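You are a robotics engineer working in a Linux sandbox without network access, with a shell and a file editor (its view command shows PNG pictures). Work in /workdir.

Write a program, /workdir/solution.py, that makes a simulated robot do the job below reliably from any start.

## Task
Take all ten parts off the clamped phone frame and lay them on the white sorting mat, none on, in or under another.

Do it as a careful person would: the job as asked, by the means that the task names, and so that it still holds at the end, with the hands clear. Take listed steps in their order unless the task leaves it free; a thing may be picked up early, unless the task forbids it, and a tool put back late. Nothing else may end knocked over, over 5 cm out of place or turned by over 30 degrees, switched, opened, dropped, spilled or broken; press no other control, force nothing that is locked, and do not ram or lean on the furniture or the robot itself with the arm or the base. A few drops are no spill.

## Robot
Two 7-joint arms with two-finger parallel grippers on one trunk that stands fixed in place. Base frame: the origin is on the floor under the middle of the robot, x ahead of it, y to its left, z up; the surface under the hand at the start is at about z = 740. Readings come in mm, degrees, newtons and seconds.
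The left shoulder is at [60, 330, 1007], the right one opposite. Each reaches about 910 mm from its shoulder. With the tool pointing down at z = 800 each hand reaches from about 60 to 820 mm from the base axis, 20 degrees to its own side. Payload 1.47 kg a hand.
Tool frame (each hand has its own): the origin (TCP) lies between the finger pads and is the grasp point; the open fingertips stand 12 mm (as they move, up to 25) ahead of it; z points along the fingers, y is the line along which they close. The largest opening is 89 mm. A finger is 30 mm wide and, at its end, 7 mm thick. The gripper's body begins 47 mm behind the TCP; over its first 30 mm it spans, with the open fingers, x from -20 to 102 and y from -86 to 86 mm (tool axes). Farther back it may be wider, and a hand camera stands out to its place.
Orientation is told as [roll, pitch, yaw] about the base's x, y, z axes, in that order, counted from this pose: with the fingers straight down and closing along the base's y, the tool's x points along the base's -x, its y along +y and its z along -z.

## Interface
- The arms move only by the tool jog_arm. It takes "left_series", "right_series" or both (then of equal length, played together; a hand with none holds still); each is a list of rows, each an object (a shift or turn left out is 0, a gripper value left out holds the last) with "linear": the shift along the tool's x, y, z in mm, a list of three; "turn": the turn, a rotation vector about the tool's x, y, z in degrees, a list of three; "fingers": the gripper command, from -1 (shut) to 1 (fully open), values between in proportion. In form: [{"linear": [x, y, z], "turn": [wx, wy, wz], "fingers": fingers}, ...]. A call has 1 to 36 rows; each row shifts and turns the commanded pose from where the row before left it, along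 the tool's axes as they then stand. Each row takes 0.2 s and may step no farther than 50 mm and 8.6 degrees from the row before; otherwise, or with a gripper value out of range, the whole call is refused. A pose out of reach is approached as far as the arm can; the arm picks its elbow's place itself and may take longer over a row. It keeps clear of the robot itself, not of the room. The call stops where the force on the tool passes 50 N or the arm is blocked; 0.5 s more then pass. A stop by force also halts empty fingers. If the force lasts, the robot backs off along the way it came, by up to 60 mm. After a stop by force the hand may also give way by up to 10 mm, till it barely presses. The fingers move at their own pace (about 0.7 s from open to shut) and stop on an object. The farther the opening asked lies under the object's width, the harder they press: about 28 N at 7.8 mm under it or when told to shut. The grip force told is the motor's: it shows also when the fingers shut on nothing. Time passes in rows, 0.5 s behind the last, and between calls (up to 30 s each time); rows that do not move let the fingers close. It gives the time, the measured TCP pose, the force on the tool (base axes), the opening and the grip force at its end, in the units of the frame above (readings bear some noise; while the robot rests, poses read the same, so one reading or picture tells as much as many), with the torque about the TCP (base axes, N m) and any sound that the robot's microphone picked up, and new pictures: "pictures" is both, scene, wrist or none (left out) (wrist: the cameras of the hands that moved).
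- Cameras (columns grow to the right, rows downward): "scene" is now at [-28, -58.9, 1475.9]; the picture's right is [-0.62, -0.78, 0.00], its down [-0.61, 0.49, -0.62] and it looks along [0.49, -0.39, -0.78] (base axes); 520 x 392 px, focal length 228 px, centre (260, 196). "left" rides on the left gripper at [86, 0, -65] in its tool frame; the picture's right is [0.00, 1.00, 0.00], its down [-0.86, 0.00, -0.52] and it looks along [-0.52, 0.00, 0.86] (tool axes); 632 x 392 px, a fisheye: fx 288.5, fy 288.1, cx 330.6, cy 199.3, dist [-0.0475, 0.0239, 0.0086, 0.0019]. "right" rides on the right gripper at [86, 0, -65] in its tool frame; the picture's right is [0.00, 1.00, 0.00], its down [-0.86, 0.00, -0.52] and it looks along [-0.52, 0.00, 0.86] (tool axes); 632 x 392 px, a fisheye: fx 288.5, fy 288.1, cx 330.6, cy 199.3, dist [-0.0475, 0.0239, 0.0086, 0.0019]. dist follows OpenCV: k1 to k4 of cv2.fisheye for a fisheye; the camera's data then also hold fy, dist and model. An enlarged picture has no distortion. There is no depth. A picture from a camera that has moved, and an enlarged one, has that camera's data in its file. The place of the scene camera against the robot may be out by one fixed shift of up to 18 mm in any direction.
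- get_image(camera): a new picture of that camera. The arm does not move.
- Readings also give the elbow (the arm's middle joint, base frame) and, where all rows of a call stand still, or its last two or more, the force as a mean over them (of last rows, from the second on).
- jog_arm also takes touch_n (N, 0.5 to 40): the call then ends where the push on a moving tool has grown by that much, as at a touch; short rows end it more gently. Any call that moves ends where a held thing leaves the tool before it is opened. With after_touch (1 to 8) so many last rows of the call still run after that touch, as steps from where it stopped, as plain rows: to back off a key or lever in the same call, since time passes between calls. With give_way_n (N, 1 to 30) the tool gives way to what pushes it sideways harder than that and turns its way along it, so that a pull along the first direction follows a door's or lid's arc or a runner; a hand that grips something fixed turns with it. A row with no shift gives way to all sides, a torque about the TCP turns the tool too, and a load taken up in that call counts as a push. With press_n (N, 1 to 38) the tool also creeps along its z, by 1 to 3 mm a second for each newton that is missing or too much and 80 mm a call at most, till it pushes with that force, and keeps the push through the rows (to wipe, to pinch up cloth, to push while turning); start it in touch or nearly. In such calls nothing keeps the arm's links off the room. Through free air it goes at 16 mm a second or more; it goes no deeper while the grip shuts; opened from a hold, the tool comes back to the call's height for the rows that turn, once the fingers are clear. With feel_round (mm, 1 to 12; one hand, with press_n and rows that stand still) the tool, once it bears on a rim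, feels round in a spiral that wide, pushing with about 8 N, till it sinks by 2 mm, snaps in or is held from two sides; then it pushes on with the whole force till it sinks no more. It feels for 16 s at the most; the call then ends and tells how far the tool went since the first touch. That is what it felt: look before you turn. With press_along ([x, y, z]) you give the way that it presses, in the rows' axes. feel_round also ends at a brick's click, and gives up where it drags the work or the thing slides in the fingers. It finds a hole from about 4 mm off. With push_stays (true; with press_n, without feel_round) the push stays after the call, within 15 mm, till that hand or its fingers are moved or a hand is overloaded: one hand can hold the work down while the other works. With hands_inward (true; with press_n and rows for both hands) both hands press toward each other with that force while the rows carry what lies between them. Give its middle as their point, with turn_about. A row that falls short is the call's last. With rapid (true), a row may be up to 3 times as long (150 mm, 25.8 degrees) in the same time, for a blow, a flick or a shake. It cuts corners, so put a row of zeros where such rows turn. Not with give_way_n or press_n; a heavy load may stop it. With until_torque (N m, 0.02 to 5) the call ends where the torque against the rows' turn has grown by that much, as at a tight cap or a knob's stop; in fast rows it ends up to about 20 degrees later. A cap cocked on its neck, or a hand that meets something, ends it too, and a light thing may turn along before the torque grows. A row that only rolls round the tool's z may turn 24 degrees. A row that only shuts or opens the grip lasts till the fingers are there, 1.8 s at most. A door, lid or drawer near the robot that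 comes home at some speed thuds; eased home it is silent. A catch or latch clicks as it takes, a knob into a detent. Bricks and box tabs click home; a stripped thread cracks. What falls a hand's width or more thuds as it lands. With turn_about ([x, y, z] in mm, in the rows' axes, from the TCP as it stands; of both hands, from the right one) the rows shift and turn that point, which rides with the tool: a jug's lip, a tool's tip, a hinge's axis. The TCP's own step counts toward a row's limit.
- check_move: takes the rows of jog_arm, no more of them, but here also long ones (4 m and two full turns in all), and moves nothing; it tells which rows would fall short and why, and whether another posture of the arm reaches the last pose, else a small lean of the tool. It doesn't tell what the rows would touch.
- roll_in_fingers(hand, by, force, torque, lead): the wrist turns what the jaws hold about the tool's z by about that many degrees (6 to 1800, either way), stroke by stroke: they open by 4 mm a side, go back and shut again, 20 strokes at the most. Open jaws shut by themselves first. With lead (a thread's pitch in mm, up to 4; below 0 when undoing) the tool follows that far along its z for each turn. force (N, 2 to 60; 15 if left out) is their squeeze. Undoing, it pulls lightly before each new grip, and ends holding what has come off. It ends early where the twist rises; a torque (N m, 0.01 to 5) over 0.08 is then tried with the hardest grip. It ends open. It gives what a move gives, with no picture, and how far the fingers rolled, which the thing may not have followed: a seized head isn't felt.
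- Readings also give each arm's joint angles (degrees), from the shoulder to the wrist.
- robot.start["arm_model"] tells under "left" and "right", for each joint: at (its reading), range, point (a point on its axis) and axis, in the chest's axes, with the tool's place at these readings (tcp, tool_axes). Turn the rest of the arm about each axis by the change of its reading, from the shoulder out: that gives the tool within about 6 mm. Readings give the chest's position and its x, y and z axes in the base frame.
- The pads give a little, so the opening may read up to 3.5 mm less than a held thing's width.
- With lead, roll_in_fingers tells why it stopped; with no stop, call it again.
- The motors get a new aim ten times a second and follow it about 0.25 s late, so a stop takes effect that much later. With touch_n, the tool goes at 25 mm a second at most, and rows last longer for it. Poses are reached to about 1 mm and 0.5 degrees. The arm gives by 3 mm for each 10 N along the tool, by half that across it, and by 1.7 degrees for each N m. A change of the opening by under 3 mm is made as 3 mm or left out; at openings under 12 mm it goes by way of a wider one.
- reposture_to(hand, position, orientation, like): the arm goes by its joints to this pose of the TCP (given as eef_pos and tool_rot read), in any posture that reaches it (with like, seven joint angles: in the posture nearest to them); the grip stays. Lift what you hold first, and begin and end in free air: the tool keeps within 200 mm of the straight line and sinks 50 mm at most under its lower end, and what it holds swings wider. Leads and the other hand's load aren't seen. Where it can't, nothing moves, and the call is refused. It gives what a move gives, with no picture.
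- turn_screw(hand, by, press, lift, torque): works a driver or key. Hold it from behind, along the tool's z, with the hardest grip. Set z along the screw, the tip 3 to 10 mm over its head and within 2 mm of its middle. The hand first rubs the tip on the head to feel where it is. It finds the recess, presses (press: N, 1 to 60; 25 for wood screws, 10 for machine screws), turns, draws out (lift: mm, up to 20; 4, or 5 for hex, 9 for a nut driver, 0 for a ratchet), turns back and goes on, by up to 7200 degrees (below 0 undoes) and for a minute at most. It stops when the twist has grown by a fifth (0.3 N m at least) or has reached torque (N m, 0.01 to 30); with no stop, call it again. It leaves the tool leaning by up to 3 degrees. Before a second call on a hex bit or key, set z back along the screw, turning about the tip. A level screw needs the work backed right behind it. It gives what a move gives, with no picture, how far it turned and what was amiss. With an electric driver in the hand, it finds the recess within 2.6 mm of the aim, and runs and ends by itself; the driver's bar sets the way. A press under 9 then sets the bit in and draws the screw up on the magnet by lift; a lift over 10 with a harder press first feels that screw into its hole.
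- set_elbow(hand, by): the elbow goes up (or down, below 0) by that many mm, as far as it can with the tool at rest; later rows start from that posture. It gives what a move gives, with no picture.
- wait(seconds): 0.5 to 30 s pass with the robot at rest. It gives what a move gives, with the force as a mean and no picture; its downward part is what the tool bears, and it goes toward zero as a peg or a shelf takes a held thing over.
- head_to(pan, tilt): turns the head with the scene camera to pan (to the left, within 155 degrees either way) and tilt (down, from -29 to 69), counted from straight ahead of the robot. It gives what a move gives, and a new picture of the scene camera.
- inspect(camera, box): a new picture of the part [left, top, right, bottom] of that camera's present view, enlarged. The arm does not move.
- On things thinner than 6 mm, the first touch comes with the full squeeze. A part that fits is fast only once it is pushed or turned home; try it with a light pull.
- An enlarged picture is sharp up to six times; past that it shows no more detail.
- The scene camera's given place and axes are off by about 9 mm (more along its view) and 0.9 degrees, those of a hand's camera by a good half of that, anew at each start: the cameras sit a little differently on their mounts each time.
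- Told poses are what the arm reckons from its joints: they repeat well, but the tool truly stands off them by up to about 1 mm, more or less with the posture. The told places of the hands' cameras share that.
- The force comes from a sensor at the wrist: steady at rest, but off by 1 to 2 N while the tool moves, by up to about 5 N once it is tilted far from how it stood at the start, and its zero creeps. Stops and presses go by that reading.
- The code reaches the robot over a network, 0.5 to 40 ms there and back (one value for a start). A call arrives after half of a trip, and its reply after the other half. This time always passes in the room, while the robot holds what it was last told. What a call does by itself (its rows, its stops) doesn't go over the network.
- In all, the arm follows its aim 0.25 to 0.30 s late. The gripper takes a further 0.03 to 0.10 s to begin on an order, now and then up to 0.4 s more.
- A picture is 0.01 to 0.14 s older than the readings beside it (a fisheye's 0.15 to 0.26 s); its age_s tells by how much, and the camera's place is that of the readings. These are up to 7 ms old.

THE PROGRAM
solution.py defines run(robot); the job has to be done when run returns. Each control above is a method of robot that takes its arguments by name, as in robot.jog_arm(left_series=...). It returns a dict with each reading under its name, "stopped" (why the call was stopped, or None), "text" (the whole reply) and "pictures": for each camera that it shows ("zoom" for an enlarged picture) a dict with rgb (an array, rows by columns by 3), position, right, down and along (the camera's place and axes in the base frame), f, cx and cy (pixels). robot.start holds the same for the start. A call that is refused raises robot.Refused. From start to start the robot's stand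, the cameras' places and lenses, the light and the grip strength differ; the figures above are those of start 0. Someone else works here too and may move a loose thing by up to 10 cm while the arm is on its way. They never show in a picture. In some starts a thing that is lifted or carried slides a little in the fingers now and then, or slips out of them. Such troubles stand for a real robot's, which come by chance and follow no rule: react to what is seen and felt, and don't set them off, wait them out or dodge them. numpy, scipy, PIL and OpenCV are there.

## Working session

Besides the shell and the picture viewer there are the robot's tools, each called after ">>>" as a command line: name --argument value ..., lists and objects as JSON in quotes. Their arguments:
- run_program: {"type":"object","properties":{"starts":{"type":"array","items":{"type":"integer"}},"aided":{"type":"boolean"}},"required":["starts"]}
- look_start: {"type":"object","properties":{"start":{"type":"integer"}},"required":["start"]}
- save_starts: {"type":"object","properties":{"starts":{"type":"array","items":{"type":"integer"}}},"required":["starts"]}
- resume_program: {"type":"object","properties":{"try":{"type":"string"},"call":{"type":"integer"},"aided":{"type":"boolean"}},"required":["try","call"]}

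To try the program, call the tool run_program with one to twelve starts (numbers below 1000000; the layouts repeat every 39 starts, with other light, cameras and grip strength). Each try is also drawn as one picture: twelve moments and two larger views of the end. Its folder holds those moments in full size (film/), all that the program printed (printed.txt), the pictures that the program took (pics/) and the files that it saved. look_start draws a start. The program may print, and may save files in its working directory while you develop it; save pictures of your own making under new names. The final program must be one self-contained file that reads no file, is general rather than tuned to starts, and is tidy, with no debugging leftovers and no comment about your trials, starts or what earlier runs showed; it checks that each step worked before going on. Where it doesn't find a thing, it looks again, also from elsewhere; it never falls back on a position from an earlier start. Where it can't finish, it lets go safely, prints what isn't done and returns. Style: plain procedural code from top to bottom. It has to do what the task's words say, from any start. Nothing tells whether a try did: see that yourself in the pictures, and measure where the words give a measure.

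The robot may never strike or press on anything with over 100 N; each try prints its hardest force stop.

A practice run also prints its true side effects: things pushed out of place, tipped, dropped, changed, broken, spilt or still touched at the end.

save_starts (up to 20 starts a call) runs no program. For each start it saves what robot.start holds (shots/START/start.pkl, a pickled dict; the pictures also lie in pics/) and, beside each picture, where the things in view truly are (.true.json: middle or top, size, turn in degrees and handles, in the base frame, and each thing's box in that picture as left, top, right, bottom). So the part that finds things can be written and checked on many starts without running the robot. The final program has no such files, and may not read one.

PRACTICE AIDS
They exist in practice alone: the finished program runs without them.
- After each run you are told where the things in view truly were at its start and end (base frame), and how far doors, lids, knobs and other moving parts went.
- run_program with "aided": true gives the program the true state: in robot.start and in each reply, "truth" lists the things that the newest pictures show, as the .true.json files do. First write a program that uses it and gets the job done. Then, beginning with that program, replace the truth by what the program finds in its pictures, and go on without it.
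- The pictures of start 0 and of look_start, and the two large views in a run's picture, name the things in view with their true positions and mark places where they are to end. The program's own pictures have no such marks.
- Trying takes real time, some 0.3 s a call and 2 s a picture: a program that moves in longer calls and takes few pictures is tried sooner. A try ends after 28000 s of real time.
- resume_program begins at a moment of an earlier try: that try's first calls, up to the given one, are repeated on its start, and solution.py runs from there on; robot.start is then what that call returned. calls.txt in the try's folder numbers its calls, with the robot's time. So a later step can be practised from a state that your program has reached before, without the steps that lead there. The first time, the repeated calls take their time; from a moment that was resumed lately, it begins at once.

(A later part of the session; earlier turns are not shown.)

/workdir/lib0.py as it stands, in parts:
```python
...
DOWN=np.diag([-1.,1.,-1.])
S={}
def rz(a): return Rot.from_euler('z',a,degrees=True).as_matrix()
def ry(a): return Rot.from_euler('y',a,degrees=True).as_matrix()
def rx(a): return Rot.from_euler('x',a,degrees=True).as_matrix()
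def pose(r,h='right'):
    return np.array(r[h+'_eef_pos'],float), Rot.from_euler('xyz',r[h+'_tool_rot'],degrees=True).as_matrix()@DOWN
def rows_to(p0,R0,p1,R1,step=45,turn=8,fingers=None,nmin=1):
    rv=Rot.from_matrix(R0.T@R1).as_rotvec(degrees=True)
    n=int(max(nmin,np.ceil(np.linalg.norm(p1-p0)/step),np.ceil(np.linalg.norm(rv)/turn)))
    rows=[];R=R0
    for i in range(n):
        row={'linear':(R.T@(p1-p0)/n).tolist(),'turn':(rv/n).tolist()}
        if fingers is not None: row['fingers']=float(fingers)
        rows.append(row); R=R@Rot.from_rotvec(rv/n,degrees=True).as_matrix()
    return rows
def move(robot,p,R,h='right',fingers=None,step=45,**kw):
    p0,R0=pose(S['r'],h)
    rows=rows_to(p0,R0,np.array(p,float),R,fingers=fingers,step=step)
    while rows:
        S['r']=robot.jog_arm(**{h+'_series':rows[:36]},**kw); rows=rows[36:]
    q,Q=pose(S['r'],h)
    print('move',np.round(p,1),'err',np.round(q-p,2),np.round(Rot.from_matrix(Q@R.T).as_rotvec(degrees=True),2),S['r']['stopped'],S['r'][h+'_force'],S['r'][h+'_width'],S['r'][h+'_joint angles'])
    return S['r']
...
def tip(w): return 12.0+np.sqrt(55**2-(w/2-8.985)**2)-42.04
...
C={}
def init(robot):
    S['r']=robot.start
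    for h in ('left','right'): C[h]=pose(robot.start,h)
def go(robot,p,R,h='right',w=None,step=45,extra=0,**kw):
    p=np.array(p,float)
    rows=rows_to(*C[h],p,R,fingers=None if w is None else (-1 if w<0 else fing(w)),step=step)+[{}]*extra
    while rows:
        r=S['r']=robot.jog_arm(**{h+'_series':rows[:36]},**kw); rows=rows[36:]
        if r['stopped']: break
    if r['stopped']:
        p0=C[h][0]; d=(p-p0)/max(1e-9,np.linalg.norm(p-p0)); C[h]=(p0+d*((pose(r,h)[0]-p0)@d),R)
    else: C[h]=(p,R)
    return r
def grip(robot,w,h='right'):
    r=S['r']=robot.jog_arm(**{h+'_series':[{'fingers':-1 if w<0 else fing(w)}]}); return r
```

>>> run_program --starts '[0]' --aided true

```text
start 0: the program ran to its end; ended at 187 s after 125 calls; force stops 0; side effects: none; picture: runs/008_start0/film.png
truly, at the start (base frame, mm): white sorting mat top [414.0, -550.0, 740.0], turned 90.0 degrees; blue charging board middle [436.0, -188.0, 764.0], turned -90.0 degrees; vibration motor middle [402.0, -188.0, 764.0], turned -90.0 degrees; green main board middle [429.0, -286.0, 764.0], turned -90.0 degrees; earpiece middle [429.0, -317.0, 764.0], turned -90.0 degrees; small camera module middle [408.0, -317.0, 765.0], turned -90.0 degrees; large camera module middle [451.0, -317.0, 765.0], turned -90.0 degrees; black pouch battery middle [429.0, -233.0, 764.0], turned -90.0 degrees; orange ribbon connector middle [422.0, -239.0, 768.0], turned -90.0 degrees; loudspeaker module middle [445.0, -188.0, 768.0], turned -90.0 degrees; antenna cover middle [446.0, -286.0, 768.0], turned -90.0 degrees; clamped phone frame middle [429.0, -250.0, 755.0], turned -90.0 degrees; blue work board middle [424.0, -250.0, 743.0], turned -90.0 degrees
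truly, at the end (base frame, mm): white sorting mat top [414.0, -550.0, 740.0], turned 90.0 degrees; blue charging board middle [435.0, -188.0, 764.0], turned -90.0 degrees; vibration motor middle [401.0, -188.0, 764.0], turned -90.0 degrees; green main board middle [428.0, -286.0, 764.0], turned -90.0 degrees; earpiece middle [428.0, -317.0, 764.0], turned -90.0 degrees; small camera module middle [407.0, -317.0, 766.0], turned -83.0 degrees; large camera module middle [450.0, -317.0, 765.0], turned -90.0 degrees; black pouch battery middle [464.0, -480.0, 743.0], turned -90.0 degrees; orange ribbon connector middle [313.0, -504.0, 742.0], turned -90.0 degrees; loudspeaker module middle [409.0, -550.0, 742.0], turned -91.0 degrees; antenna cover middle [374.0, -470.0, 742.0], turned -90.0 degrees; clamped phone frame middle [428.0, -250.0, 755.0], turned -90.0 degrees; blue work board middle [424.0, -250.0, 743.0], turned -90.0 degrees
 None
   set tipz 740.18 0.0 [0.0, -0.4, 0.4] stopped in row 10 (right hand): the force on the tool changed by as much as was asked; the commanded pose now lies on the row's line, as far along as the tool got
small camera module down [402.8, -316.3, 789.9] 14.1 tipz 764.97 [-0.2, -0.2, 1.0] True
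   shut [403.0, -315.5, 791.9] 0.0 21.7 tipz 767.68 [-1.0, 0.6, 6.5] [0.07, -0.01, 0.01]
   lift3 [402.2, -316.2, 792.7] 0.0 22.7 [0.1, -0.3, 0.0] stopped in row 3 (right hand): the held thing left the tool; the commanded pose is now the measured one
   lift [402.0, -316.2, 810.2] 0.0 22.8 [0.2, -0.3, 0.0] None {'name': 'small camera module', 'centre': [408.0, -317.0, 765.0], 'size': [9.0, 9.0, 6.0], 'yaw': -90.0, 'tilt': 0, 'foot_top_z': [762.0, 768.0]}
   carried 0.0 None
   set tipz 739.78 0.0 [0.0, -0.5, 0.4] stopped in row 10 (right hand): the force on the tool changed by as much as was asked; the commanded pose now lies on the row's line, as far along as the tool got
earpiece down [424.2, -316.3, 789.2] 14.1 tipz 764.27 [0.1, -0.6, 0.8] True
   shut [425.7, -316.3, 790.6] 0.0 22.0 tipz 766.38 [2.8, -0.6, 2.0] [0.07, -0.07, 0.0]
   lift3 [424.7, -316.5, 791.7] 0.0 22.4 [2.1, -0.3, 0.4] None
   lift [424.0, -316.7, 804.2] 0.0 23.1 [0.1, -0.5, -0.1] stopped in row 3 (right hand): the held thing left the tool; the commanded pose is now the measured one {'name': 'earpiece', 'centre': [428.0, -317.0, 764.0], 'size': [9.0, 13.0, 5.0], 'yaw': -90.0, 'tilt': 0, 'foot_top_z': [762.0, 766.0]}
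   carried 0.0 None
   set tipz 739.78 0.0 [0.1, -0.2, 0.2] stopped in row 10 (right hand): the force on the tool changed by as much as was asked; the commanded pose now lies on the row's line, as far along as the tool got
large camera module down [448.4, -316.8, 790.6] 16.7 tipz 765.64 [0.1, -0.3, 0.5] True
   shut [449.4, -316.5, 793.2] 0.0 22.2 tipz 768.98 [-1.2, 0.4, 7.9] [0.08, 0.04, -0.01]
   lift3 [448.1, -316.7, 793.5] 0.0 22.2 [-0.7, -0.4, 1.7] None
   lift [448.7, -316.8, 800.2] 0.0 22.8 [0.0, -0.3, -0.1] stopped in row 2 (right hand): the held thing left the tool; the commanded pose is now the measured one {'name': 'large camera module', 'centre': [450.0, -317.0, 765.0], 'size': [13.0, 13.0, 8.0], 'yaw': -90.0, 'tilt': 0, 'foot_top_z': [762.0, 769.0]}
   carried 0.0 None
   set tipz 739.68 0.0 [0.3, -0.3, 0.4] stopped in row 10 (right hand): the force on the tool changed by as much as was asked; the commanded pose now lies on the row's line, as far along as the tool got
```

```bash
cd /workdir; cat runs/008_start0/printed.txt | cut -c1-260 | sed 's/stopped in row.*/STOP/; s/.name.: .[a-z ]*., //'
```

```text
loudspeaker module down [445.9, -188.6, 791.9] 22.0 tipz 766.98 [0.0, -0.1, 0.4] True
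   shut [446.2, -187.6, 792.0] 16.7 28.2 tipz 767.04 [0.4, 2.4, 0.1] [0.08, 0.01, 0.0]
   lift3 [445.0, -187.5, 792.0] 16.7 27.5 [0.7, 2.2, -8.5] None
   lift [446.2, -187.8, 811.8] 16.7 27.9 [-0.1, -0.3, -0.2] None {'centre': [445.0, -188.0, 788.0], 'size': [17.0, 28.0, 5.0], 'yaw': -90.0, 'tilt': 0, 'foot_top_z': [786.0, 790.0]}
   carried 16.7 None
   set tipz 741.04 16.7 [0.0, -0.4, 0.1] STOP
orange ribbon connector down [421.8, -184.6, 790.8] 16.1 tipz 765.85 [-0.4, -0.1, 0.4] True
   shut [421.0, -184.5, 790.8] 10.8 28.4 tipz 765.96 [-2.5, 0.1, 0.9] [0.01, 0.07, 0.03]
   lift3 [422.1, -185.3, 794.3] 10.8 27.9 [0.1, -0.1, 0.1] None
   lift [422.0, -185.0, 810.6] 10.8 28.5 [0.2, -0.2, 0.1] None {'centre': [422.0, -240.0, 788.0], 'size': [111.0, 11.0, 3.0], 'yaw': -90.0, 'tilt': 1, 'foot_top_z': [785.0, 790.0]}
   carried 10.8 None
   set tipz 740.46 10.8 [0.1, -0.2, 0.2] STOP
antenna cover down [445.9, -286.0, 790.9] 31.2 tipz 766.34 [0.0, -0.3, 0.8] True
   shut [445.4, -286.0, 791.7] 26.0 27.8 tipz 766.89 [-2.4, -0.6, 4.0] [0.07, 0.07, 0.07]
   lift3 [444.9, -286.1, 791.7] 26.0 27.6 [2.3, -0.1, -6.3] None
   lift [446.0, -286.1, 810.7] 26.0 27.5 [0.2, -0.3, 0.0] None {'centre': [446.0, -286.0, 787.0], 'size': [32.0, 26.0, 4.0], 'yaw': -90.0, 'tilt': 0, 'foot_top_z': [785.0, 789.0]}
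   carried 26.0 None
   set tipz 740.69 26.0 [0.2, -0.2, 0.2] STOP
black pouch battery down [429.4, -232.5, 783.4] 66.9 tipz 764.18 [0.3, 0.0, 0.4] True
   shut [428.2, -232.8, 784.5] 62.0 27.9 tipz 764.14 [-3.6, 0.9, 4.8] [-0.11, -0.05, 0.1]
   lift3 [427.9, -232.8, 784.8] 62.0 27.4 [-0.5, 1.9, -3.8] None
   lift [429.1, -232.9, 803.1] 62.0 27.8 [0.0, -0.3, -0.4] None {'centre': [429.0, -233.0, 783.0], 'size': [56.0, 62.0, 5.0], 'yaw': -90.0, 'tilt': 0, 'foot_top_z': [780.0, 785.0]}
   carried 62.0 None
   set tipz 742.34 62.0 [-0.1, -0.2, 0.5] STOP
green main board down [429.1, -285.6, 783.8] 65.1 tipz 764.14 [0.0, -0.7, 0.9] True
   shut [431.7, -285.0, 789.1] 0.0 22.1 tipz 764.88 [-7.7, -1.4, 22.3] [-0.02, 0.16, 0.0]
   lift3 [431.7, -285.0, 789.4] 0.0 21.9 [-0.8, 0.2, 11.0] None
   lift [428.2, -285.4, 797.4] 0.0 22.9 [0.0, -0.4, 0.0] STOP
   carried 0.0 None
   set tipz 739.78 0.0 [-0.2, -0.2, 0.2] STOP
blue charging board down [442.4, -187.5, 789.1] 23.5 tipz 764.21 [0.2, -0.4, 0.3] True
   shut [442.2, -187.5, 790.0] 0.0 22.7 tipz 765.78 [-0.8, 0.1, 2.9] [0.08, 0.02, 0.0]
   lift3 [441.9, -187.4, 792.2] 0.0 22.5 [-0.1, -0.2, -0.1] STOP
   lift [441.7, -187.7, 809.3] 0.0 22.7 [0.2, -0.4, 0.1] None {'centre': [436.0, -188.0, 764.0], 'size': [18.0, 46.0, 3.0], 'yaw': -90.0, 'tilt': 0, 'foot_top_z': [763.0, 766.0]}
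   carried 0.0 None
   set tipz 739.78 0.0 [0.1, -0.4, 0.1] STOP
vibration motor down [400.9, -187.0, 789.9] 14.7 tipz 764.96 [0.0, -0.3, 0.2] True
   shut [400.9, -186.9, 790.1] 0.0 22.2 tipz 765.88 [-0.3, -0.3, 0.6] [0.07, 0.03, 0.01]
   lift3 [400.8, -187.1, 792.2] 0.0 22.8 [-0.1, -0.4, 0.0] STOP
   lift [400.6, -187.1, 810.0] 0.0 22.9 [0.1, -0.4, 0.1] None {'centre': [402.0, -188.0, 764.0], 'size': [10.0, 10.0, 4.0], 'yaw': -90.0, 'tilt': 0, 'foot_top_z': [762.0, 766.0]}
   carried 0.0 None
   set tipz 740.18 0.0 [0.0, -0.4, 0.4] STOP
small camera module down [402.8, -316.3, 789.9] 14.1 tipz 764.97 [-0.2, -0.2, 1.0] True
   shut [403.0, -315.5, 791.9] 0.0 21.7 tipz 767.68 [-1.0, 0.6, 6.5] [0.07, -0.01, 0.01]
   lift3 [402.2, -316.2, 792.7] 0.0 22.7 [0.1, -0.3, 0.0] STOP
   lift [402.0, -316.2, 810.2] 0.0 22.8 [0.2, -0.3, 0.0] None {'centre': [408.0, -317.0, 765.0], 'size': [9.0, 9.0, 6.0], 'yaw': -90.0, 'tilt': 0, 'foot_top_z': [762.0, 768.0]}
   carried 0.0 None
   set tipz 739.78 0.0 [0.0, -0.5, 0.4] STOP
earpiece down [424.2, -316.3, 789.2] 14.1 tipz 764.27 [0.1, -0.6, 0.8] True
   shut [425.7, -316.3, 790.6] 0.0 22.0 tipz 766.38 [2.8, -0.6, 2.0] [0.07, -0.07, 0.0]
   lift3 [424.7, -316.5, 791.7] 0.0 22.4 [2.1, -0.3, 0.4] None
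   lift [424.0, -316.7, 804.2] 0.0 23.1 [0.1, -0.5, -0.1] STOP
   carried 0.0 None
   set tipz 739.78 0.0 [0.1, -0.2, 0.2] STOP
large camera module down [448.4, -316.8, 790.6] 16.7 tipz 765.64 [0.1, -0.3, 0.5] True
   shut [449.4, -316.5, 793.2] 0.0 22.2 tipz 768.98 [-1.2, 0.4, 7.9] [0.08, 0.04, -0.01]
   lift3 [448.1, -316.7, 793.5] 0.0 22.2 [-0.7, -0.4, 1.7] None
   lift [448.7, -316.8, 800.2] 0.0 22.8 [0.0, -0.3, -0.1] STOP
   carried 0.0 None
   set tipz 739.68 0.0 [0.3, -0.3, 0.4] STOP
```

```bash
cd /workdir; python3 -c "
import cv2,numpy as np,glob
z=[cv2.resize(cv2.imread(f),(632,632)) for f in sorted(glob.glob('runs/008_start0/pics/*zoom.png'))]
cv2.imwrite('v/a.png',np.vstack([np.hstack([z[0],z[3],z[1]]),np.hstack([z[4],z[-2],z[-1]])]))
"
cat > body.py <<'E'
def run(robot):
    init(robot)
    go(robot,C['left'][0]+np.array([0,300,0]),DOWN,h='left')
    W=lambda u,v,z: np.array([429+v,-250-u,z])
    R=DOWN
    go(robot,W(-62,17,815),R,w=-1,extra=4)
    r=go(robot,W(-62,17,774+tip(0)),R)
    r=go(robot,W(-62,17,768+tip(0)),R,step=0.5,touch_n=1.5)
    top=r['right_eef_pos'][2]-tip(0)+0.3*r['right_force'][2]*0
    print('top',top,r['right_force'])
    for close in (-1,15):
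      for ov in [3.4,2.8,2.5,2.2,1.9,1.6,1.3,1.0]:
        go(robot,W(-62,17,800),R,w=23,extra=2)
        r=go(robot,W(-62,17,top-ov+tip(23)),R,extra=1)
        z0=r['right_eef_pos'][2]-tip(r['right_width'])
        r=grip(robot,close)
        print(close,'ov',round(top-z0,2),'->',round(top-r['right_eef_pos'][2]+tip(r['right_width']),2),r['right_width'],r['right_grip_force'],r['right_force'])
        if r['right_width']>5:
            r=go(robot,C['right'][0]+[0,0,1.2],R,extra=2)
            print('      pull',round(top-r['right_eef_pos'][2]+tip(r['right_width']),2),r['right_width'],r['right_grip_force'],r['right_force'])
            r=go(robot,C['right'][0]-[0,0,1.2],R)
        grip(robot,23)
E
cat lib0.py body.py > solution.py
```

```text
(no output)
```

View /workdir/v/a.png

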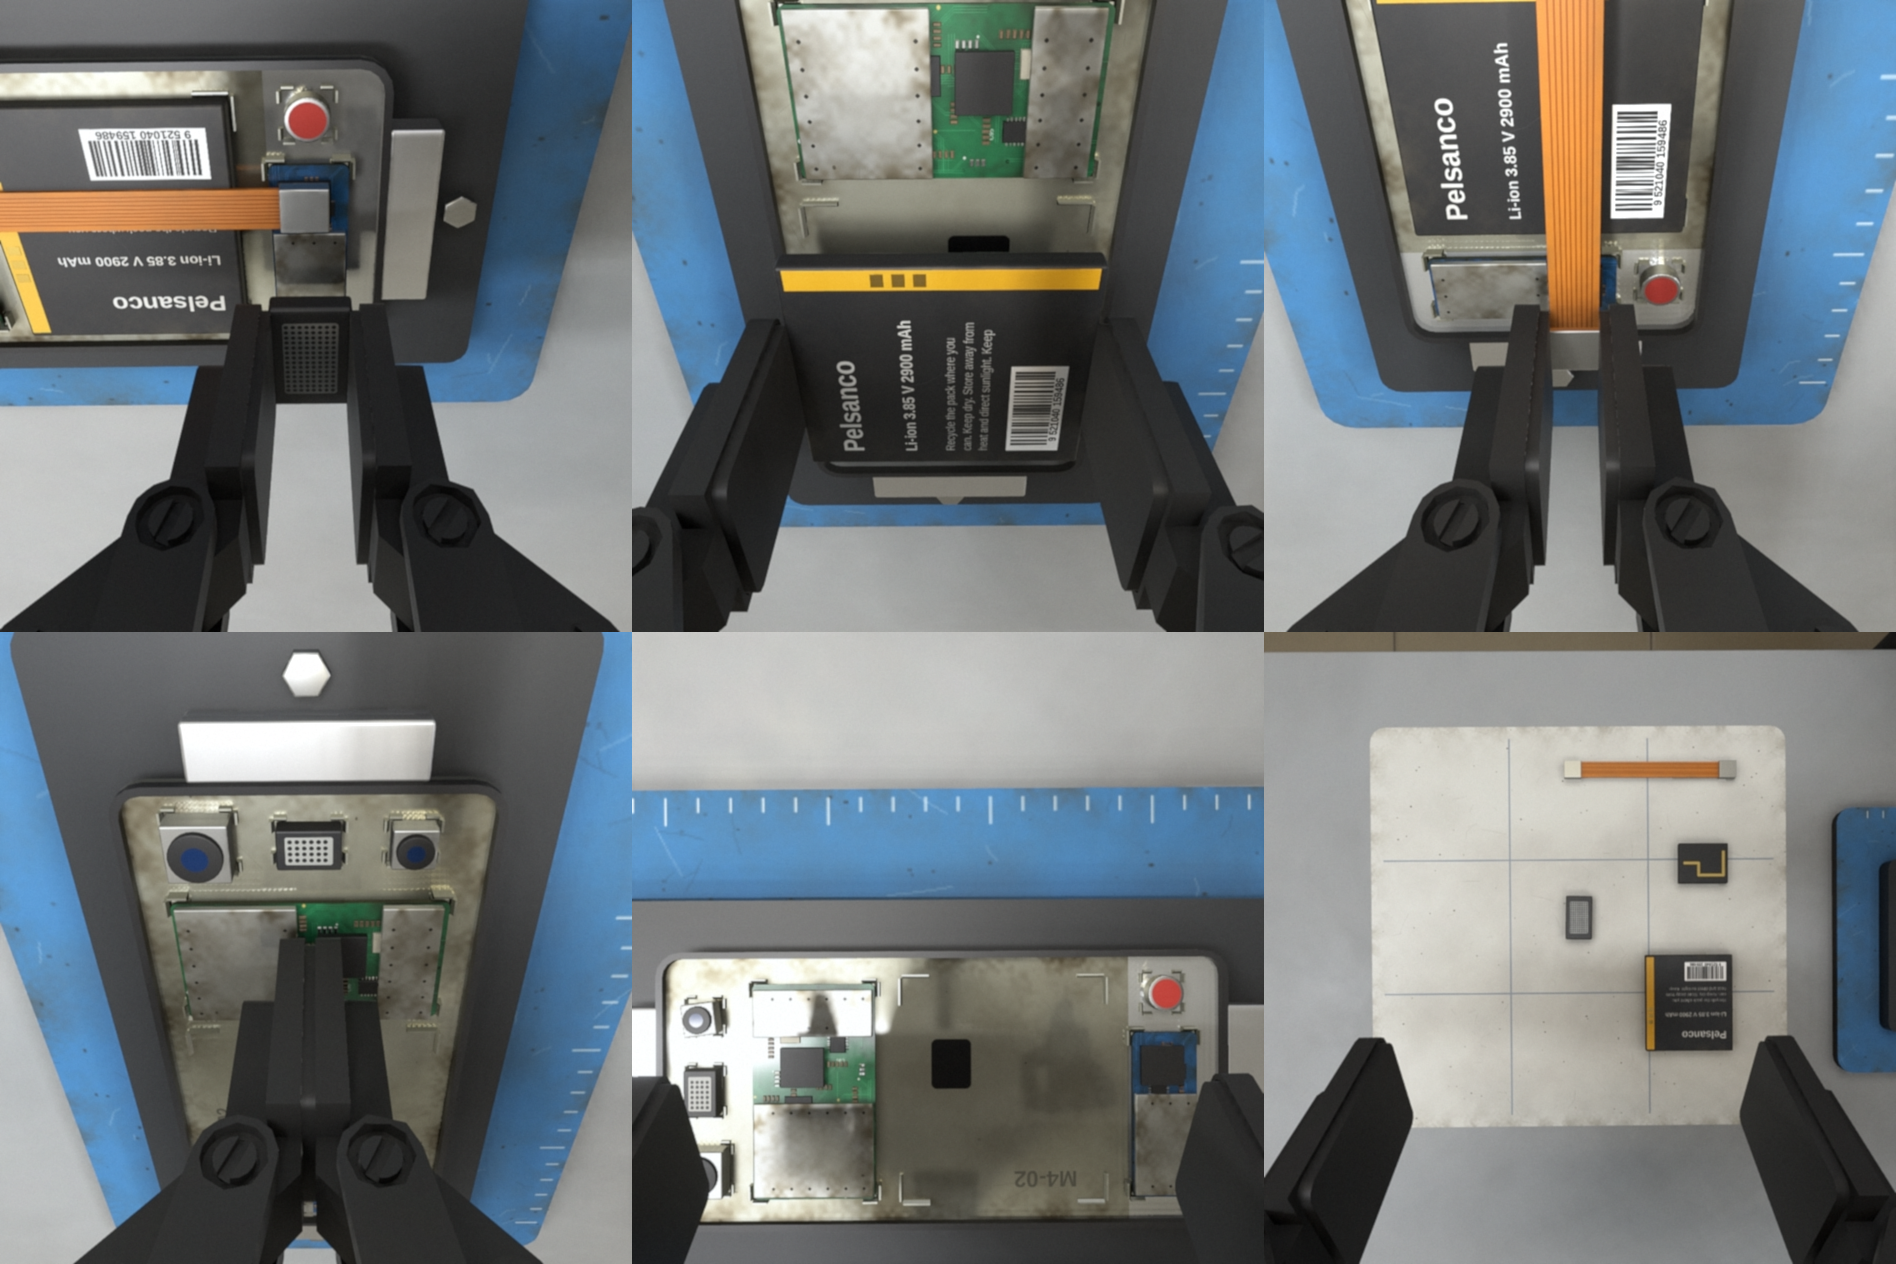

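>>> run_program --starts '[0]' --aided true

```text
start 0: the program ran to its end; ended at 103 s after 92 calls; force stops 0; side effects: none; picture: runs/009_start0/film.png
truly, at the start (base frame, mm): white sorting mat top [414.0, -550.0, 740.0], turned 90.0 degrees; blue charging board middle [436.0, -188.0, 764.0], turned -90.0 degrees; vibration motor middle [402.0, -188.0, 764.0], turned -90.0 degrees; green main board middle [429.0, -286.0, 764.0], turned -90.0 degrees; earpiece middle [429.0, -317.0, 764.0], turned -90.0 degrees; small camera module middle [408.0, -317.0, 765.0], turned -90.0 degrees; large camera module middle [451.0, -317.0, 765.0], turned -90.0 degrees; black pouch battery middle [429.0, -233.0, 764.0], turned -90.0 degrees; orange ribbon connector middle [422.0, -239.0, 768.0], turned -90.0 degrees; loudspeaker module middle [445.0, -188.0, 768.0], turned -90.0 degrees; antenna cover middle [446.0, -286.0, 768.0], turned -90.0 degrees; clamped phone frame middle [429.0, -250.0, 755.0], turned -90.0 degrees; blue work board middle [424.0, -250.0, 743.0], turned -90.0 degrees
truly, at the end (base frame, mm): white sorting mat top [414.0, -550.0, 740.0], turned 90.0 degrees; blue charging board middle [436.0, -188.0, 764.0], turned -90.0 degrees; vibration motor middle [402.0, -188.0, 764.0], turned -90.0 degrees; green main board middle [429.0, -286.0, 764.0], turned -90.0 degrees; earpiece middle [429.0, -317.0, 764.0], turned -90.0 degrees; small camera module middle [408.0, -317.0, 765.0], turned -90.0 degrees; large camera module middle [451.0, -317.0, 765.0], turned -90.0 degrees; black pouch battery middle [429.0, -233.0, 764.0], turned -90.0 degrees; orange ribbon connector middle [422.0, -239.0, 768.0], turned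 -90.0 degrees; loudspeaker module middle [445.0, -188.0, 768.0], turned -90.0 degrees; antenna cover middle [446.0, -286.0, 768.0], turned -90.0 degrees; clamped phone frame middle [429.0, -250.0, 755.0], turned -90.0 degrees; blue work board middle [424.0, -250.0, 743.0], turned -90.0 degrees
top 770.3788741823394 [0.2, -0.2, 0.3]
-1 ov 3.48 -> 3.54 16.7 27.9 [-0.2, 1.7, 0.2]
      pull 3.54 16.7 28.2 [0.5, 3.2, -2.7]
-1 ov 2.88 -> 2.94 16.7 27.5 [0.0, 0.6, 0.2]
      pull 2.94 16.7 28.2 [2.4, 1.6, -3.3]
-1 ov 2.18 -> 2.24 16.7 28.1 [-0.2, 0.6, 0.1]
      pull 2.14 16.7 28.1 [3.4, 2.1, -4.7]
-1 ov 2.58 -> 2.34 16.7 28.1 [-0.3, -0.1, 0.2]
      pull 2.34 16.7 27.7 [0.8, 0.0, -3.4]
-1 ov 1.68 -> -0.2 0.0 21.4 [-0.5, 0.0, 3.5]
-1 ov 1.68 -> -0.2 0.0 22.1 [-0.7, 0.1, 3.3]
-1 ov 1.48 -> -0.2 0.0 22.6 [-0.4, -0.2, 3.0]
-1 ov 0.98 -> -0.0 0.0 22.1 [-0.2, -0.1, 1.3]
15 ov 3.18 -> 3.14 16.7 16.8 [0.1, -0.2, 0.3]
      pull 3.14 16.7 16.9 [0.4, -0.1, -1.8]
15 ov 3.28 -> 3.34 16.7 16.1 [0.2, -0.3, 0.3]
      pull 3.24 16.7 16.4 [1.1, -0.1, -3.2]
15 ov 1.98 -> 2.04 16.7 16.7 [-0.1, -0.2, 0.0]
      pull 1.94 16.7 16.5 [0.7, -0.1, -3.3]
15 ov 1.58 -> 2.84 16.7 18.4 [0.2, -0.3, 0.3]
      pull 2.74 16.7 18.4 [-0.6, 0.6, -5.5]
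15 ov 1.98 -> 0.42 15.2 0.4 [-0.7, -0.3, 3.6]
      pull 0.12 15.2 0.7 [-0.3, -0.2, 1.2]
15 ov 1.28 -> 0.32 15.2 0.8 [-0.3, 0.0, 2.7]
      pull 0.12 15.2 0.2 [-0.2, -0.2, 1.1]
15 ov 1.68 -> 0.32 15.2 0.1 [-0.8, -0.4, 3.1]
      pull 0.12 15.2 0.0 [0.0, -0.3, 0.8]
15 ov 1.18 -> 0.22 15.2 0.5 [-0.1, -0.2, 2.1]
      pull 0.02 15.2 0.0 [-0.2, -0.4, 0.9]
```

```bash
cd /workdir; cat runs/009_start0/printed.txt | cut -c1-260 | head -12
```

```text
top 770.3788741823394 [0.2, -0.2, 0.3]
-1 ov 3.48 -> 3.54 16.7 27.9 [-0.2, 1.7, 0.2]
      pull 3.54 16.7 28.2 [0.5, 3.2, -2.7]
-1 ov 2.88 -> 2.94 16.7 27.5 [0.0, 0.6, 0.2]
      pull 2.94 16.7 28.2 [2.4, 1.6, -3.3]
-1 ov 2.18 -> 2.24 16.7 28.1 [-0.2, 0.6, 0.1]
      pull 2.14 16.7 28.1 [3.4, 2.1, -4.7]
-1 ov 2.58 -> 2.34 16.7 28.1 [-0.3, -0.1, 0.2]
      pull 2.34 16.7 27.7 [0.8, 0.0, -3.4]
-1 ov 1.68 -> -0.2 0.0 21.4 [-0.5, 0.0, 3.5]
-1 ov 1.68 -> -0.2 0.0 22.1 [-0.7, 0.1, 3.3]
-1 ov 1.48 -> -0.2 0.0 22.6 [-0.4, -0.2, 3.0]
```

```bash
cd /workdir; cat > body.py <<'E'
def run(robot):
    init(robot)
    go(robot,C['left'][0]+np.array([0,300,0]),DOWN,h='left')
    W=lambda u,v,z: np.array([429+v,-250-u,z])
    R=DOWN
    go(robot,W(-52,17,815),R,w=44,extra=4)
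    w=S['r']['right_width']; t=tip(w)
    def face(r):
        p,Q=pose(r); q=p+Q[:,2]*t+Q[:,1]*w/2
        return round(-250-q[1],2),round(q[2],2),r['right_force']
    # inner face of the +y finger against the speaker's -u side
    for ov in (3.2,2.0,1.4,0.8):
        go(robot,W(-73+w/2,17,774+t),R); go(robot,W(-73+w/2,17,770.5-ov+t),R)
        r=go(robot,W(-68+w/2,17,770.5-ov+t),R,step=0.25,touch_n=1.5); print('side',ov,face(r),bool(r['stopped']))
    for u in [-70.6,-70.3,-70,-69.7,-69.4,-69,-68.5,-68,-67,-66,-65,-64]:
        go(robot,[*C['right'][0][:2],773+t],R)
        go(robot,W(u+w/2,17,772+t),R)
        r=go(robot,W(u+w/2,17,767.5+t),R,step=0.25,touch_n=1.5); print('down',u,face(r),bool(r['stopped']))
    for ov in [2.1,1.8,1.6,1.4,1.2,1.0]:
        go(robot,W(-62.3,17,800),R,w=30,extra=2); grip(robot,19)
        r=go(robot,W(-62.3,17,770.4-ov+tip(19)),R,extra=1)
        z0=r['right_eef_pos'][2]-tip(r['right_width']); w0=r['right_width']
        r=grip(robot,15.7)
        print('ov',w0,round(770.4-z0,2),'->',round(770.4-r['right_eef_pos'][2]+tip(r['right_width']),2),r['right_width'],r['right_grip_force'],r['right_force'])
        r=grip(robot,-1)
        print('           ->',round(770.4-r['right_eef_pos'][2]+tip(r['right_width']),2),r['right_width'],r['right_grip_force'],r['right_force'])
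        grip(robot,23)
E
cat lib0.py body.py > solution.py
```

```text
(no output)
```

>>> run_program --starts '[0]' --aided true

```text
start 0: the program ran to its end; ended at 134 s after 86 calls; force stops 0; side effects: none; picture: runs/010_start0/film.png
truly, at the start (base frame, mm): white sorting mat top [414.0, -550.0, 740.0], turned 90.0 degrees; blue charging board middle [436.0, -188.0, 764.0], turned -90.0 degrees; vibration motor middle [402.0, -188.0, 764.0], turned -90.0 degrees; green main board middle [429.0, -286.0, 764.0], turned -90.0 degrees; earpiece middle [429.0, -317.0, 764.0], turned -90.0 degrees; small camera module middle [408.0, -317.0, 765.0], turned -90.0 degrees; large camera module middle [451.0, -317.0, 765.0], turned -90.0 degrees; black pouch battery middle [429.0, -233.0, 764.0], turned -90.0 degrees; orange ribbon connector middle [422.0, -239.0, 768.0], turned -90.0 degrees; loudspeaker module middle [445.0, -188.0, 768.0], turned -90.0 degrees; antenna cover middle [446.0, -286.0, 768.0], turned -90.0 degrees; clamped phone frame middle [429.0, -250.0, 755.0], turned -90.0 degrees; blue work board middle [424.0, -250.0, 743.0], turned -90.0 degrees
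truly, at the end (base frame, mm): white sorting mat top [414.0, -550.0, 740.0], turned 90.0 degrees; blue charging board middle [436.0, -188.0, 764.0], turned -90.0 degrees; vibration motor middle [402.0, -188.0, 764.0], turned -90.0 degrees; green main board middle [429.0, -286.0, 764.0], turned -90.0 degrees; earpiece middle [429.0, -317.0, 764.0], turned -90.0 degrees; small camera module middle [408.0, -317.0, 765.0], turned -90.0 degrees; large camera module middle [451.0, -317.0, 765.0], turned -90.0 degrees; black pouch battery middle [429.0, -233.0, 764.0], turned -90.0 degrees; orange ribbon connector middle [422.0, -239.0, 768.0], turned -90.0 degrees; loudspeaker module middle [445.0, -188.0, 768.0], turned -90.0 degrees; antenna cover middle [446.0, -286.0, 768.0], turned -90.0 degrees; clamped phone frame middle [429.0, -250.0, 755.0], turned -90.0 degrees; blue work board middle [424.0, -250.0, 743.0], turned -90.0 degrees
side 3.2 (np.float64(-71.15), np.float64(767.31), [0.3, 0.6, 0.1]) True
side 2.0 (np.float64(-70.59), np.float64(769.85), [-0.1, -0.4, 1.9]) True
side 1.4 (np.float64(-70.35), np.float64(770.01), [0.4, -0.3, 0.6]) True
side 0.8 (np.float64(-69.29), np.float64(770.35), [0.3, 0.3, 0.9]) False
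down -70.6 (np.float64(-71.85), np.float64(768.41), [0.2, -0.2, 0.1]) False
down -70.3 (np.float64(-71.65), np.float64(769.81), [0.1, -0.4, 0.2]) False
down -70 (np.float64(-71.25), np.float64(770.71), [0.2, -0.3, 0.1]) False
down -69.7 (np.float64(-70.75), np.float64(771.41), [0.2, -0.4, 0.3]) False
down -69.4 (np.float64(-70.75), np.float64(772.71), [0.2, -0.3, 0.2]) False
down -69 (np.float64(-69.75), np.float64(773.11), [0.2, -0.4, 0.1]) False
down -68.5 (np.float64(-69.75), np.float64(773.81), [0.0, -0.3, 0.3]) False
down -68 (np.float64(-69.25), np.float64(775.01), [0.0, -0.4, 0.0]) False
down -67 (np.float64(-67.65), np.float64(776.11), [-0.2, -0.2, 0.0]) False
down -66 (np.float64(-66.75), np.float64(777.41), [-0.1, -0.3, 0.3]) False
down -65 (np.float64(-65.65), np.float64(778.11), [-0.1, -0.1, 0.2]) False
down -64 (np.float64(-65.05), np.float64(778.81), [-0.1, -0.2, 0.0]) False
ov 19.6 -9.35 -> -9.45 15.6 0.1 [0.1, -0.3, 0.4]
           -> -10.18 0.0 23.0 [0.0, -0.2, 0.3]
ov 18.7 -9.14 -> -9.15 16.1 0.0 [0.2, -0.3, 0.2]
           -> -9.88 0.0 22.5 [0.2, -0.4, 0.3]
ov 18.7 -9.34 -> -9.35 16.1 0.0 [0.1, -0.4, 0.3]
           -> -10.08 0.0 23.2 [0.1, -0.4, 0.2]
ov 18.7 -9.84 -> -9.85 16.1 0.1 [0.1, -0.4, 0.2]
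           -> -10.58 0.0 22.6 [0.1, -0.3, 0.2]
ov 18.7 -10.24 -> -10.25 16.1 0.2 [0.0, -0.4, 0.3]
           -> -10.98 0.0 23.1 [-0.1, -0.3, 0.2]
ov 18.7 -10.04 -> -10.05 16.1 0.0 [0.0, -0.5, 0.3]
           -> -10.78 0.0 23.0 [-0.1, -0.5, 0.3]
```

```bash
cd /workdir; cat runs/010_start0/printed.txt | sed 's/np.float64//g' | cut -c1-260 | head -8
```

```text
side 3.2 ((-71.15), (767.31), [0.3, 0.6, 0.1]) True
side 2.0 ((-70.59), (769.85), [-0.1, -0.4, 1.9]) True
side 1.4 ((-70.35), (770.01), [0.4, -0.3, 0.6]) True
side 0.8 ((-69.29), (770.35), [0.3, 0.3, 0.9]) False
down -70.6 ((-71.85), (768.41), [0.2, -0.2, 0.1]) False
down -70.3 ((-71.65), (769.81), [0.1, -0.4, 0.2]) False
down -70 ((-71.25), (770.71), [0.2, -0.3, 0.1]) False
down -69.7 ((-70.75), (771.41), [0.2, -0.4, 0.3]) False
```

```bash
cd /workdir; python3 - <<'E'
s=open('lib0.py').read()
a=s.index('def rows_to'); b=s.index('def move(')
s=s[:a]+'''def rows_to(p0,R0,p1,R1,step=45,turn=8,fingers=None,nmin=1):
    rv=Rot.from_matrix(R0.T@R1).as_rotvec(degrees=True)
    n=int(max(nmin,np.ceil(np.linalg.norm(p1-p0)/step),np.ceil(np.linalg.norm(rv)/turn)))
    rows=[];R=R0;p=p0
    for i in range(1,n+1):
        lin=np.round(R.T@(p0+(p1-p0)*i/n-p),1)
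        tn=np.round(Rot.from_matrix(R.T@R0@Rot.from_rotvec(rv*i/n,degrees=True).as_matrix()).as_rotvec(degrees=True),1)
        row={'linear':lin.tolist(),'turn':tn.tolist()}
        if fingers is not None: row['fingers']=float(fingers)
        rows.append(row); p=p+R@lin; R=R@Rot.from_rotvec(tn,degrees=True).as_matrix()
    rows_to.end=(p,R)
    return rows
'''+s[b:]
s=s.replace("    else: C[h]=(p,R)\n","    else: C[h]=rows_to.end\n")
s=s.replace("    if r['stopped']:\n        p0","    if r['stopped'] and 'measured one' in r['stopped']: C[h]=pose(r,h)\n    elif r['stopped']:\n        p0")
open('lib0.py','w').write(s)
E
cat > body.py <<'E'
def run(robot):
    init(robot)
    W=lambda u,v,z: np.array([429+v,-250-u,z])
    go(robot,C['right'][0]+[0,0,20],C['right'][1])
    R=ry(20)@rx(20)@DOWN
    go(robot,W(0,0,815),R,w=-1,extra=4)
    cs=np.array([[sx*14.5,sy*5.5,tip(0)-0.5] for sx in (-1,1) for sy in (-1,1)])
    k=np.argmin((R@cs.T)[2]); c=cs[k]
    def probe(tag,u,v,z0=768):
        go(robot,[*C['right'][0][:2],771-(R@c)[2]],R)
        go(robot,W(u,v,771)-R@c,R)
        go(robot,W(u,v,z0)-R@c,R)
        r=go(robot,W(u,v,759)-R@c,R,step=0.5,touch_n=1.5)
        p,Q=pose(r); q=p+Q@c
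        print(tag,u,v,'at',np.round([-250-q[1],q[0]-429,q[2]],2),r['right_force'])
    for a in [('floor',-17,10),('floor',-30,-10),('rim',-17,38),('rim',-17,-38),('rim',-78,0),('shieldA',36,17),('shieldB',36,-21),('pcb',26,-5),('socket',39,-7),
              ('ch shield',-62,17),('ch socket',-61,-7),('motor',-62,-27),('earpiece',67,0),('small',67,-21,770),('large',67,22,770.5),('large body',72,27,770.5),('small body',70.5,-24.5,770),
              ('bat bracket',-42,31.9),('bat bracket',8,-31.9),('main bracket',18.2,-28),('ch bracket',-52.2,-14),('motor bracket',-56.2,-31.5),('ear bracket',61.7,-5.5)]:
        probe(*a)
E
cat lib0.py body.py > solution.py; sed -n 44,54p runs/008_start0/calls.txt
```

```text
44 61.9 s inspect
45 64.3 s jog_arm
46 65.0 s jog_arm
47 67.1 s jog_arm
48 68.1 s jog_arm
49 69.4 s jog_arm
50 71.0 s jog_arm
51 72.1 s jog_arm
52 74.1 s jog_arm
53 76.2 s jog_arm
54 77.4 s jog_arm
```

>>> resume_program --try "008_start0" --call 49 --aided true

```text
start 0: the program ran to its end; ended at 189 s after 94 calls; force stops 0; side effects: frame earpiece is still touched; picture: runs/011_start0/film.png
truly, at the start (base frame, mm): white sorting mat top [414.0, -550.0, 740.0], turned 90.0 degrees; blue charging board middle [436.0, -188.0, 764.0], turned -90.0 degrees; vibration motor middle [402.0, -188.0, 764.0], turned -90.0 degrees; green main board middle [429.0, -286.0, 764.0], turned -90.0 degrees; earpiece middle [429.0, -317.0, 764.0], turned -90.0 degrees; small camera module middle [408.0, -317.0, 765.0], turned -90.0 degrees; large camera module middle [451.0, -317.0, 765.0], turned -90.0 degrees; black pouch battery middle [429.0, -233.0, 764.0], turned -90.0 degrees; orange ribbon connector middle [422.0, -239.0,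 768.0], turned -90.0 degrees; loudspeaker module middle [445.0, -188.0, 768.0], turned -90.0 degrees; antenna cover middle [446.0, -286.0, 768.0], turned -90.0 degrees; clamped phone frame middle [429.0, -250.0, 755.0], turned -90.0 degrees; blue work board middle [424.0, -250.0, 743.0], turned -90.0 degrees
truly, at the end (base frame, mm): white sorting mat top [414.0, -550.0, 740.0], turned 90.0 degrees; blue charging board middle [435.0, -188.0, 764.0], turned -90.0 degrees; vibration motor middle [401.0, -188.0, 764.0], turned -90.0 degrees; green main board middle [428.0, -286.0, 764.0], turned -90.0 degrees; earpiece middle [428.0, -317.0, 764.0], turned -90.0 degrees; small camera module middle [407.0, -317.0, 765.0], turned -90.0 degrees; large camera module middle [450.0, -317.0, 765.0], turned -90.0 degrees; black pouch battery middle [464.0, -480.0, 743.0], turned -90.0 degrees; orange ribbon connector middle [313.0, -504.0, 742.0], turned -90.0 degrees; loudspeaker module middle [411.0, -550.0, 742.0], turned -90.0 degrees; antenna cover middle [374.0, -470.0, 742.0], turned -90.0 degrees; clamped phone frame middle [428.0, -250.0, 755.0], turned -90.0 degrees; blue work board middle [424.0, -250.0, 743.0], turned -90.0 degrees
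floor -17 10 at [-17.31   9.75 761.5 ] [0.3, 0.6, 0.8]
floor -30 -10 at [-30.3  -10.09 761.71] [0.2, 0.5, 1.0]
rim -17 38 at [-17.1   38.31 763.81] [0.2, 0.3, 0.6]
rim -17 -38 at [-17.4  -37.89 764.01] [0.2, 0.2, 0.7]
rim -78 0 at [-7.8100e+01 -1.9000e-01  7.6421e+02] [0.3, 0.3, 0.4]
shieldA 36 17 at [ 35.9   16.66 765.7 ] [0.0, 0.5, 1.1]
shieldB 36 -21 at [ 35.7  -21.19 765.81] [0.1, 0.4, 0.6]
pcb 26 -5 at [ 26.4   -5.09 764.11] [0.1, 0.4, 0.9]
socket 39 -7 at [ 39.4   -6.94 766.  ] [0.1, 0.5, 1.2]
ch shield -62 17 at [-61.8   16.61 765.71] [0.1, 0.4, 0.9]
ch socket -61 -7 at [-60.5   -7.19 765.71] [0.0, 0.5, 1.1]
motor -62 -27 at [-61.4  -27.09 765.91] [0.1, 0.4, 1.0]
earpiece 67 0 at [ 6.720e+01 -3.400e-01  7.661e+02] [-0.1, 0.3, 1.2]
small 67 -21 at [ 66.9  -21.29 767.81] [0.2, 0.5, 1.1]
large 67 22 at [ 67.2   21.66 769.3 ] [0.3, 0.5, 0.9]
large body 72 27 at [ 72.2   26.06 768.7 ] [0.4, 0.0, 0.5]
small body 70.5 -24.5 at [ 70.5  -25.29 767.71] [0.5, 0.3, 0.9]
bat bracket -42 31.9 at [-41.5   31.81 762.71] [0.2, 0.3, 0.5]
bat bracket 8 -31.9 at [  8.5  -32.19 762.61] [0.1, 0.3, 0.5]
main bracket 18.2 -28 at [ 18.06 -28.69 764.42] [0.1, 2.2, 1.0]
ch bracket -52.2 -14 at [-51.8  -13.89 765.31] [0.2, 0.1, 0.6]
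motor bracket -56.2 -31.5 at [-56.1  -30.99 765.81] [0.0, 0.2, 0.7]
ear bracket 61.7 -5.5 at [ 61.9   -5.24 766.  ] [0.3, 0.5, 0.5]
```

```bash
cd /workdir; cat > body.py <<'E'
def run(robot):
    init(robot)
    W=lambda u,v,z: np.array([429+v,-250-u,z])
    go(robot,C['right'][0]+[0,0,20],C['right'][1])
    res={}
    for tag,R,w in [('pad',rz(90)@DOWN,89),('back',rz(90)@DOWN,20),('side',DOWN,20)]:
        go(robot,[*C['right'][0][:2],815],C['right'][1])
        go(robot,W(-17,0,815),R,w=w,extra=4)
        w=S['r']['right_width']; t=tip(w)
        out=R.T@np.array([1.,0,0])
        c={'pad':out*w/2,'back':-out*(w/2+7.2),'side':-out*15}[tag]+np.array([0,0,t])
        pts=[]
        for v in np.arange(40.2,35.6,-0.3):
            go(robot,[*C['right'][0][:2],767+t],R)
            go(robot,W(-17,v,765)-R@c,R)
            p,Q=pose(S['r'])
            r=go(robot,W(-17,v,759.5)-R@c,R,step=0.3,touch_n=1.0)
            p,Q=pose(r); q=p+Q@c
            pts.append((round(float(q[0]-429),2),round(float(q[2]),2),r['right_force'][0],r['right_force'][2]))
            if r['stopped']: C['right']=(C['right'][0]*0.5+0.5*p,R)
        print(tag,' '.join(str(a) for a in sorted(pts)))
    go(robot,C['right'][0]+[0,0,20],C['right'][1])
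E
cat lib0.py body.py > solution.py
```

```text
(no output)
```

>>> resume_program --try "008_start0" --call 49

```text
start 0: the program ran to its end; ended at 313 s after 152 calls; force stops 0; side effects: none; picture: runs/012_start0/film.png
truly, at the start (base frame, mm): white sorting mat top [414.0, -550.0, 740.0], turned 90.0 degrees; blue charging board middle [436.0, -188.0, 764.0], turned -90.0 degrees; vibration motor middle [402.0, -188.0, 764.0], turned -90.0 degrees; green main board middle [429.0, -286.0, 764.0], turned -90.0 degrees; earpiece middle [429.0, -317.0, 764.0], turned -90.0 degrees; small camera module middle [408.0, -317.0, 765.0], turned -90.0 degrees; large camera module middle [451.0, -317.0, 765.0], turned -90.0 degrees; black pouch battery middle [429.0, -233.0, 764.0], turned -90.0 degrees; orange ribbon connector middle [422.0, -239.0, 768.0], turned -90.0 degrees; loudspeaker module middle [445.0, -188.0, 768.0], turned -90.0 degrees; antenna cover middle [446.0, -286.0, 768.0], turned -90.0 degrees; clamped phone frame middle [429.0, -250.0, 755.0], turned -90.0 degrees; blue work board middle [424.0, -250.0, 743.0], turned -90.0 degrees
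truly, at the end (base frame, mm): blue charging board middle [435.0, -188.0, 764.0], turned -90.0 degrees; vibration motor middle [401.0, -188.0, 764.0], turned -90.0 degrees; green main board middle [428.0, -286.0, 764.0], turned -90.0 degrees; earpiece middle [428.0, -317.0, 764.0], turned -90.0 degrees; small camera module middle [407.0, -317.0, 765.0], turned -90.0 degrees; large camera module middle [450.0, -317.0, 765.0], turned -90.0 degrees; black pouch battery middle [464.0, -480.0, 743.0], turned -90.0 degrees; antenna cover middle [374.0, -470.0, 742.0], turned -90.0 degrees; clamped phone frame middle [428.0, -250.0, 755.0], turned -90.0 degrees; blue work board middle [424.0, -250.0, 743.0], turned -90.0 degrees
pad (35.27, 764.28, -0.2, 0.5) (36.17, 764.18, -0.3, 0.2) (36.27, 764.08, 0.0, 0.8) (36.87, 763.88, 0.0, 0.3) (37.57, 762.48, 0.0, 0.8) (37.65, 760.1, 0.0, 0.2) (37.65, 762.6, 0.1, 0.3) (37.85, 759.8, 0.2, 0.1) (38.25, 758.6, 0.1, 0.2) (38.55, 758.5, 0.0, 0.3) (39.45, 758.8, 0.0, 0.2) (39.45, 759.2, 0.1, 0.2) (39.75, 758.8, 0.1, 0.1) (39.77, 759.18, 0.1, 0.2) (40.15, 759.4, -0.1, 0.2) (40.37, 759.38, 0.1, 0.2)
back (35.65, 764.06, 0.0, 0.5) (35.95, 763.96, 0.2, 0.0) (36.19, 764.13, 0.1, 0.2) (36.25, 763.96, 0.2, 0.3) (37.09, 763.53, 0.3, 0.7) (37.69, 762.03, 0.6, 0.2) (37.79, 761.83, 0.8, 0.3) (38.19, 759.03, 0.0, 0.3) (38.19, 759.53, 0.3, 0.2) (38.89, 759.03, 0.1, 0.3) (38.89, 759.33, 0.2, 0.1) (39.09, 759.53, 0.1, 0.3) (39.39, 759.63, 0.2, 0.2) (39.39, 759.83, 0.1, 0.0) (39.59, 759.93, 0.0, 0.3) (40.49, 759.03, 0.0, 0.0)
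side (35.84, 764.33, 0.1, 0.4) (36.04, 764.33, 0.1, 0.3) (36.24, 764.13, 0.1, 0.2) (36.54, 764.33, 0.3, 0.2) (36.74, 764.23, 0.3, 0.3) (37.34, 764.23, 0.3, 0.1) (37.54, 764.23, -0.1, 0.3) (37.54, 764.33, 0.2, 0.0) (38.04, 759.43, 0.2, 0.1) (38.14, 759.63, 0.2, -0.1) (38.54, 759.83, 0.2, 0.0) (38.74, 759.63, 0.2, 0.1) (39.14, 758.83, 0.3, 0.2) (39.44, 759.23, 0.1, 0.1) (39.74, 759.33, 0.0, 0.0) (39.84, 759.03, 0.2, -0.1)
```

```bash
cd /workdir; cat >> lib0.py <<'E'
def gpose(yaw,th,ph):
    # yaw: direction (deg, base) toward which the fingers point; camera side up
    return rz(yaw)@rx(ph)@ry(-th)@rz(180)@DOWN
E
cat > body.py <<'E'
def run(robot):
    init(robot)
    W=lambda u,v,z: np.array([428.3+v,-249.6-u,z])
    go(robot,[*C['right'][0][:2],830],C['right'][1])
    go(robot,W(-62,17,830),rz(135)@DOWN)
    for th,ph,v in [(0,4,15),(0,5.5,15),(30,0,14),(45,0,14),(20,4,14),(30,4,14),(45,4,14)]:
        R=gpose(0,th,ph)
        w0=22.5
        c=np.array([-15 if th else 0,0,tip(w0)])
        go(robot,W(-62,v,780)-R@c,R,w=w0,extra=3)
        go(robot,W(-62,v,767.5)-R@c,R)
        r=go(robot,W(-62,v,760)-R@c,R,step=0.5,touch_n=2)
        def rep(tag,r):
            p,Q=pose(r); w=r['right_width']
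            a=[p+Q@np.array([c[0],s*w/2,tip(w)]) for s in (-1,1)]
            print(tag,'pads u,z',[(round(float(-249.6-q[1]),2),round(float(q[2]),2)) for q in a],w,r['right_grip_force'],r['right_force'])
        print(th,ph); rep('  down',r)
        go(robot,C['right'][0]-[0,0,0.6],R)
        r=grip(robot,-1); rep('  shut',r)
        if r['right_width']>5:
            r=go(robot,C['right'][0]+[0,0,1.6],R,extra=2); rep('  pull',r)
            r=go(robot,C['right'][0]-[0,0,1.2],R)
        grip(robot,24)
        go(robot,C['right'][0]+[0,0,20],R)
    print(r['right_joint angles'])
E
cat lib0.py body.py > solution.py
```

```text
(no output)
```

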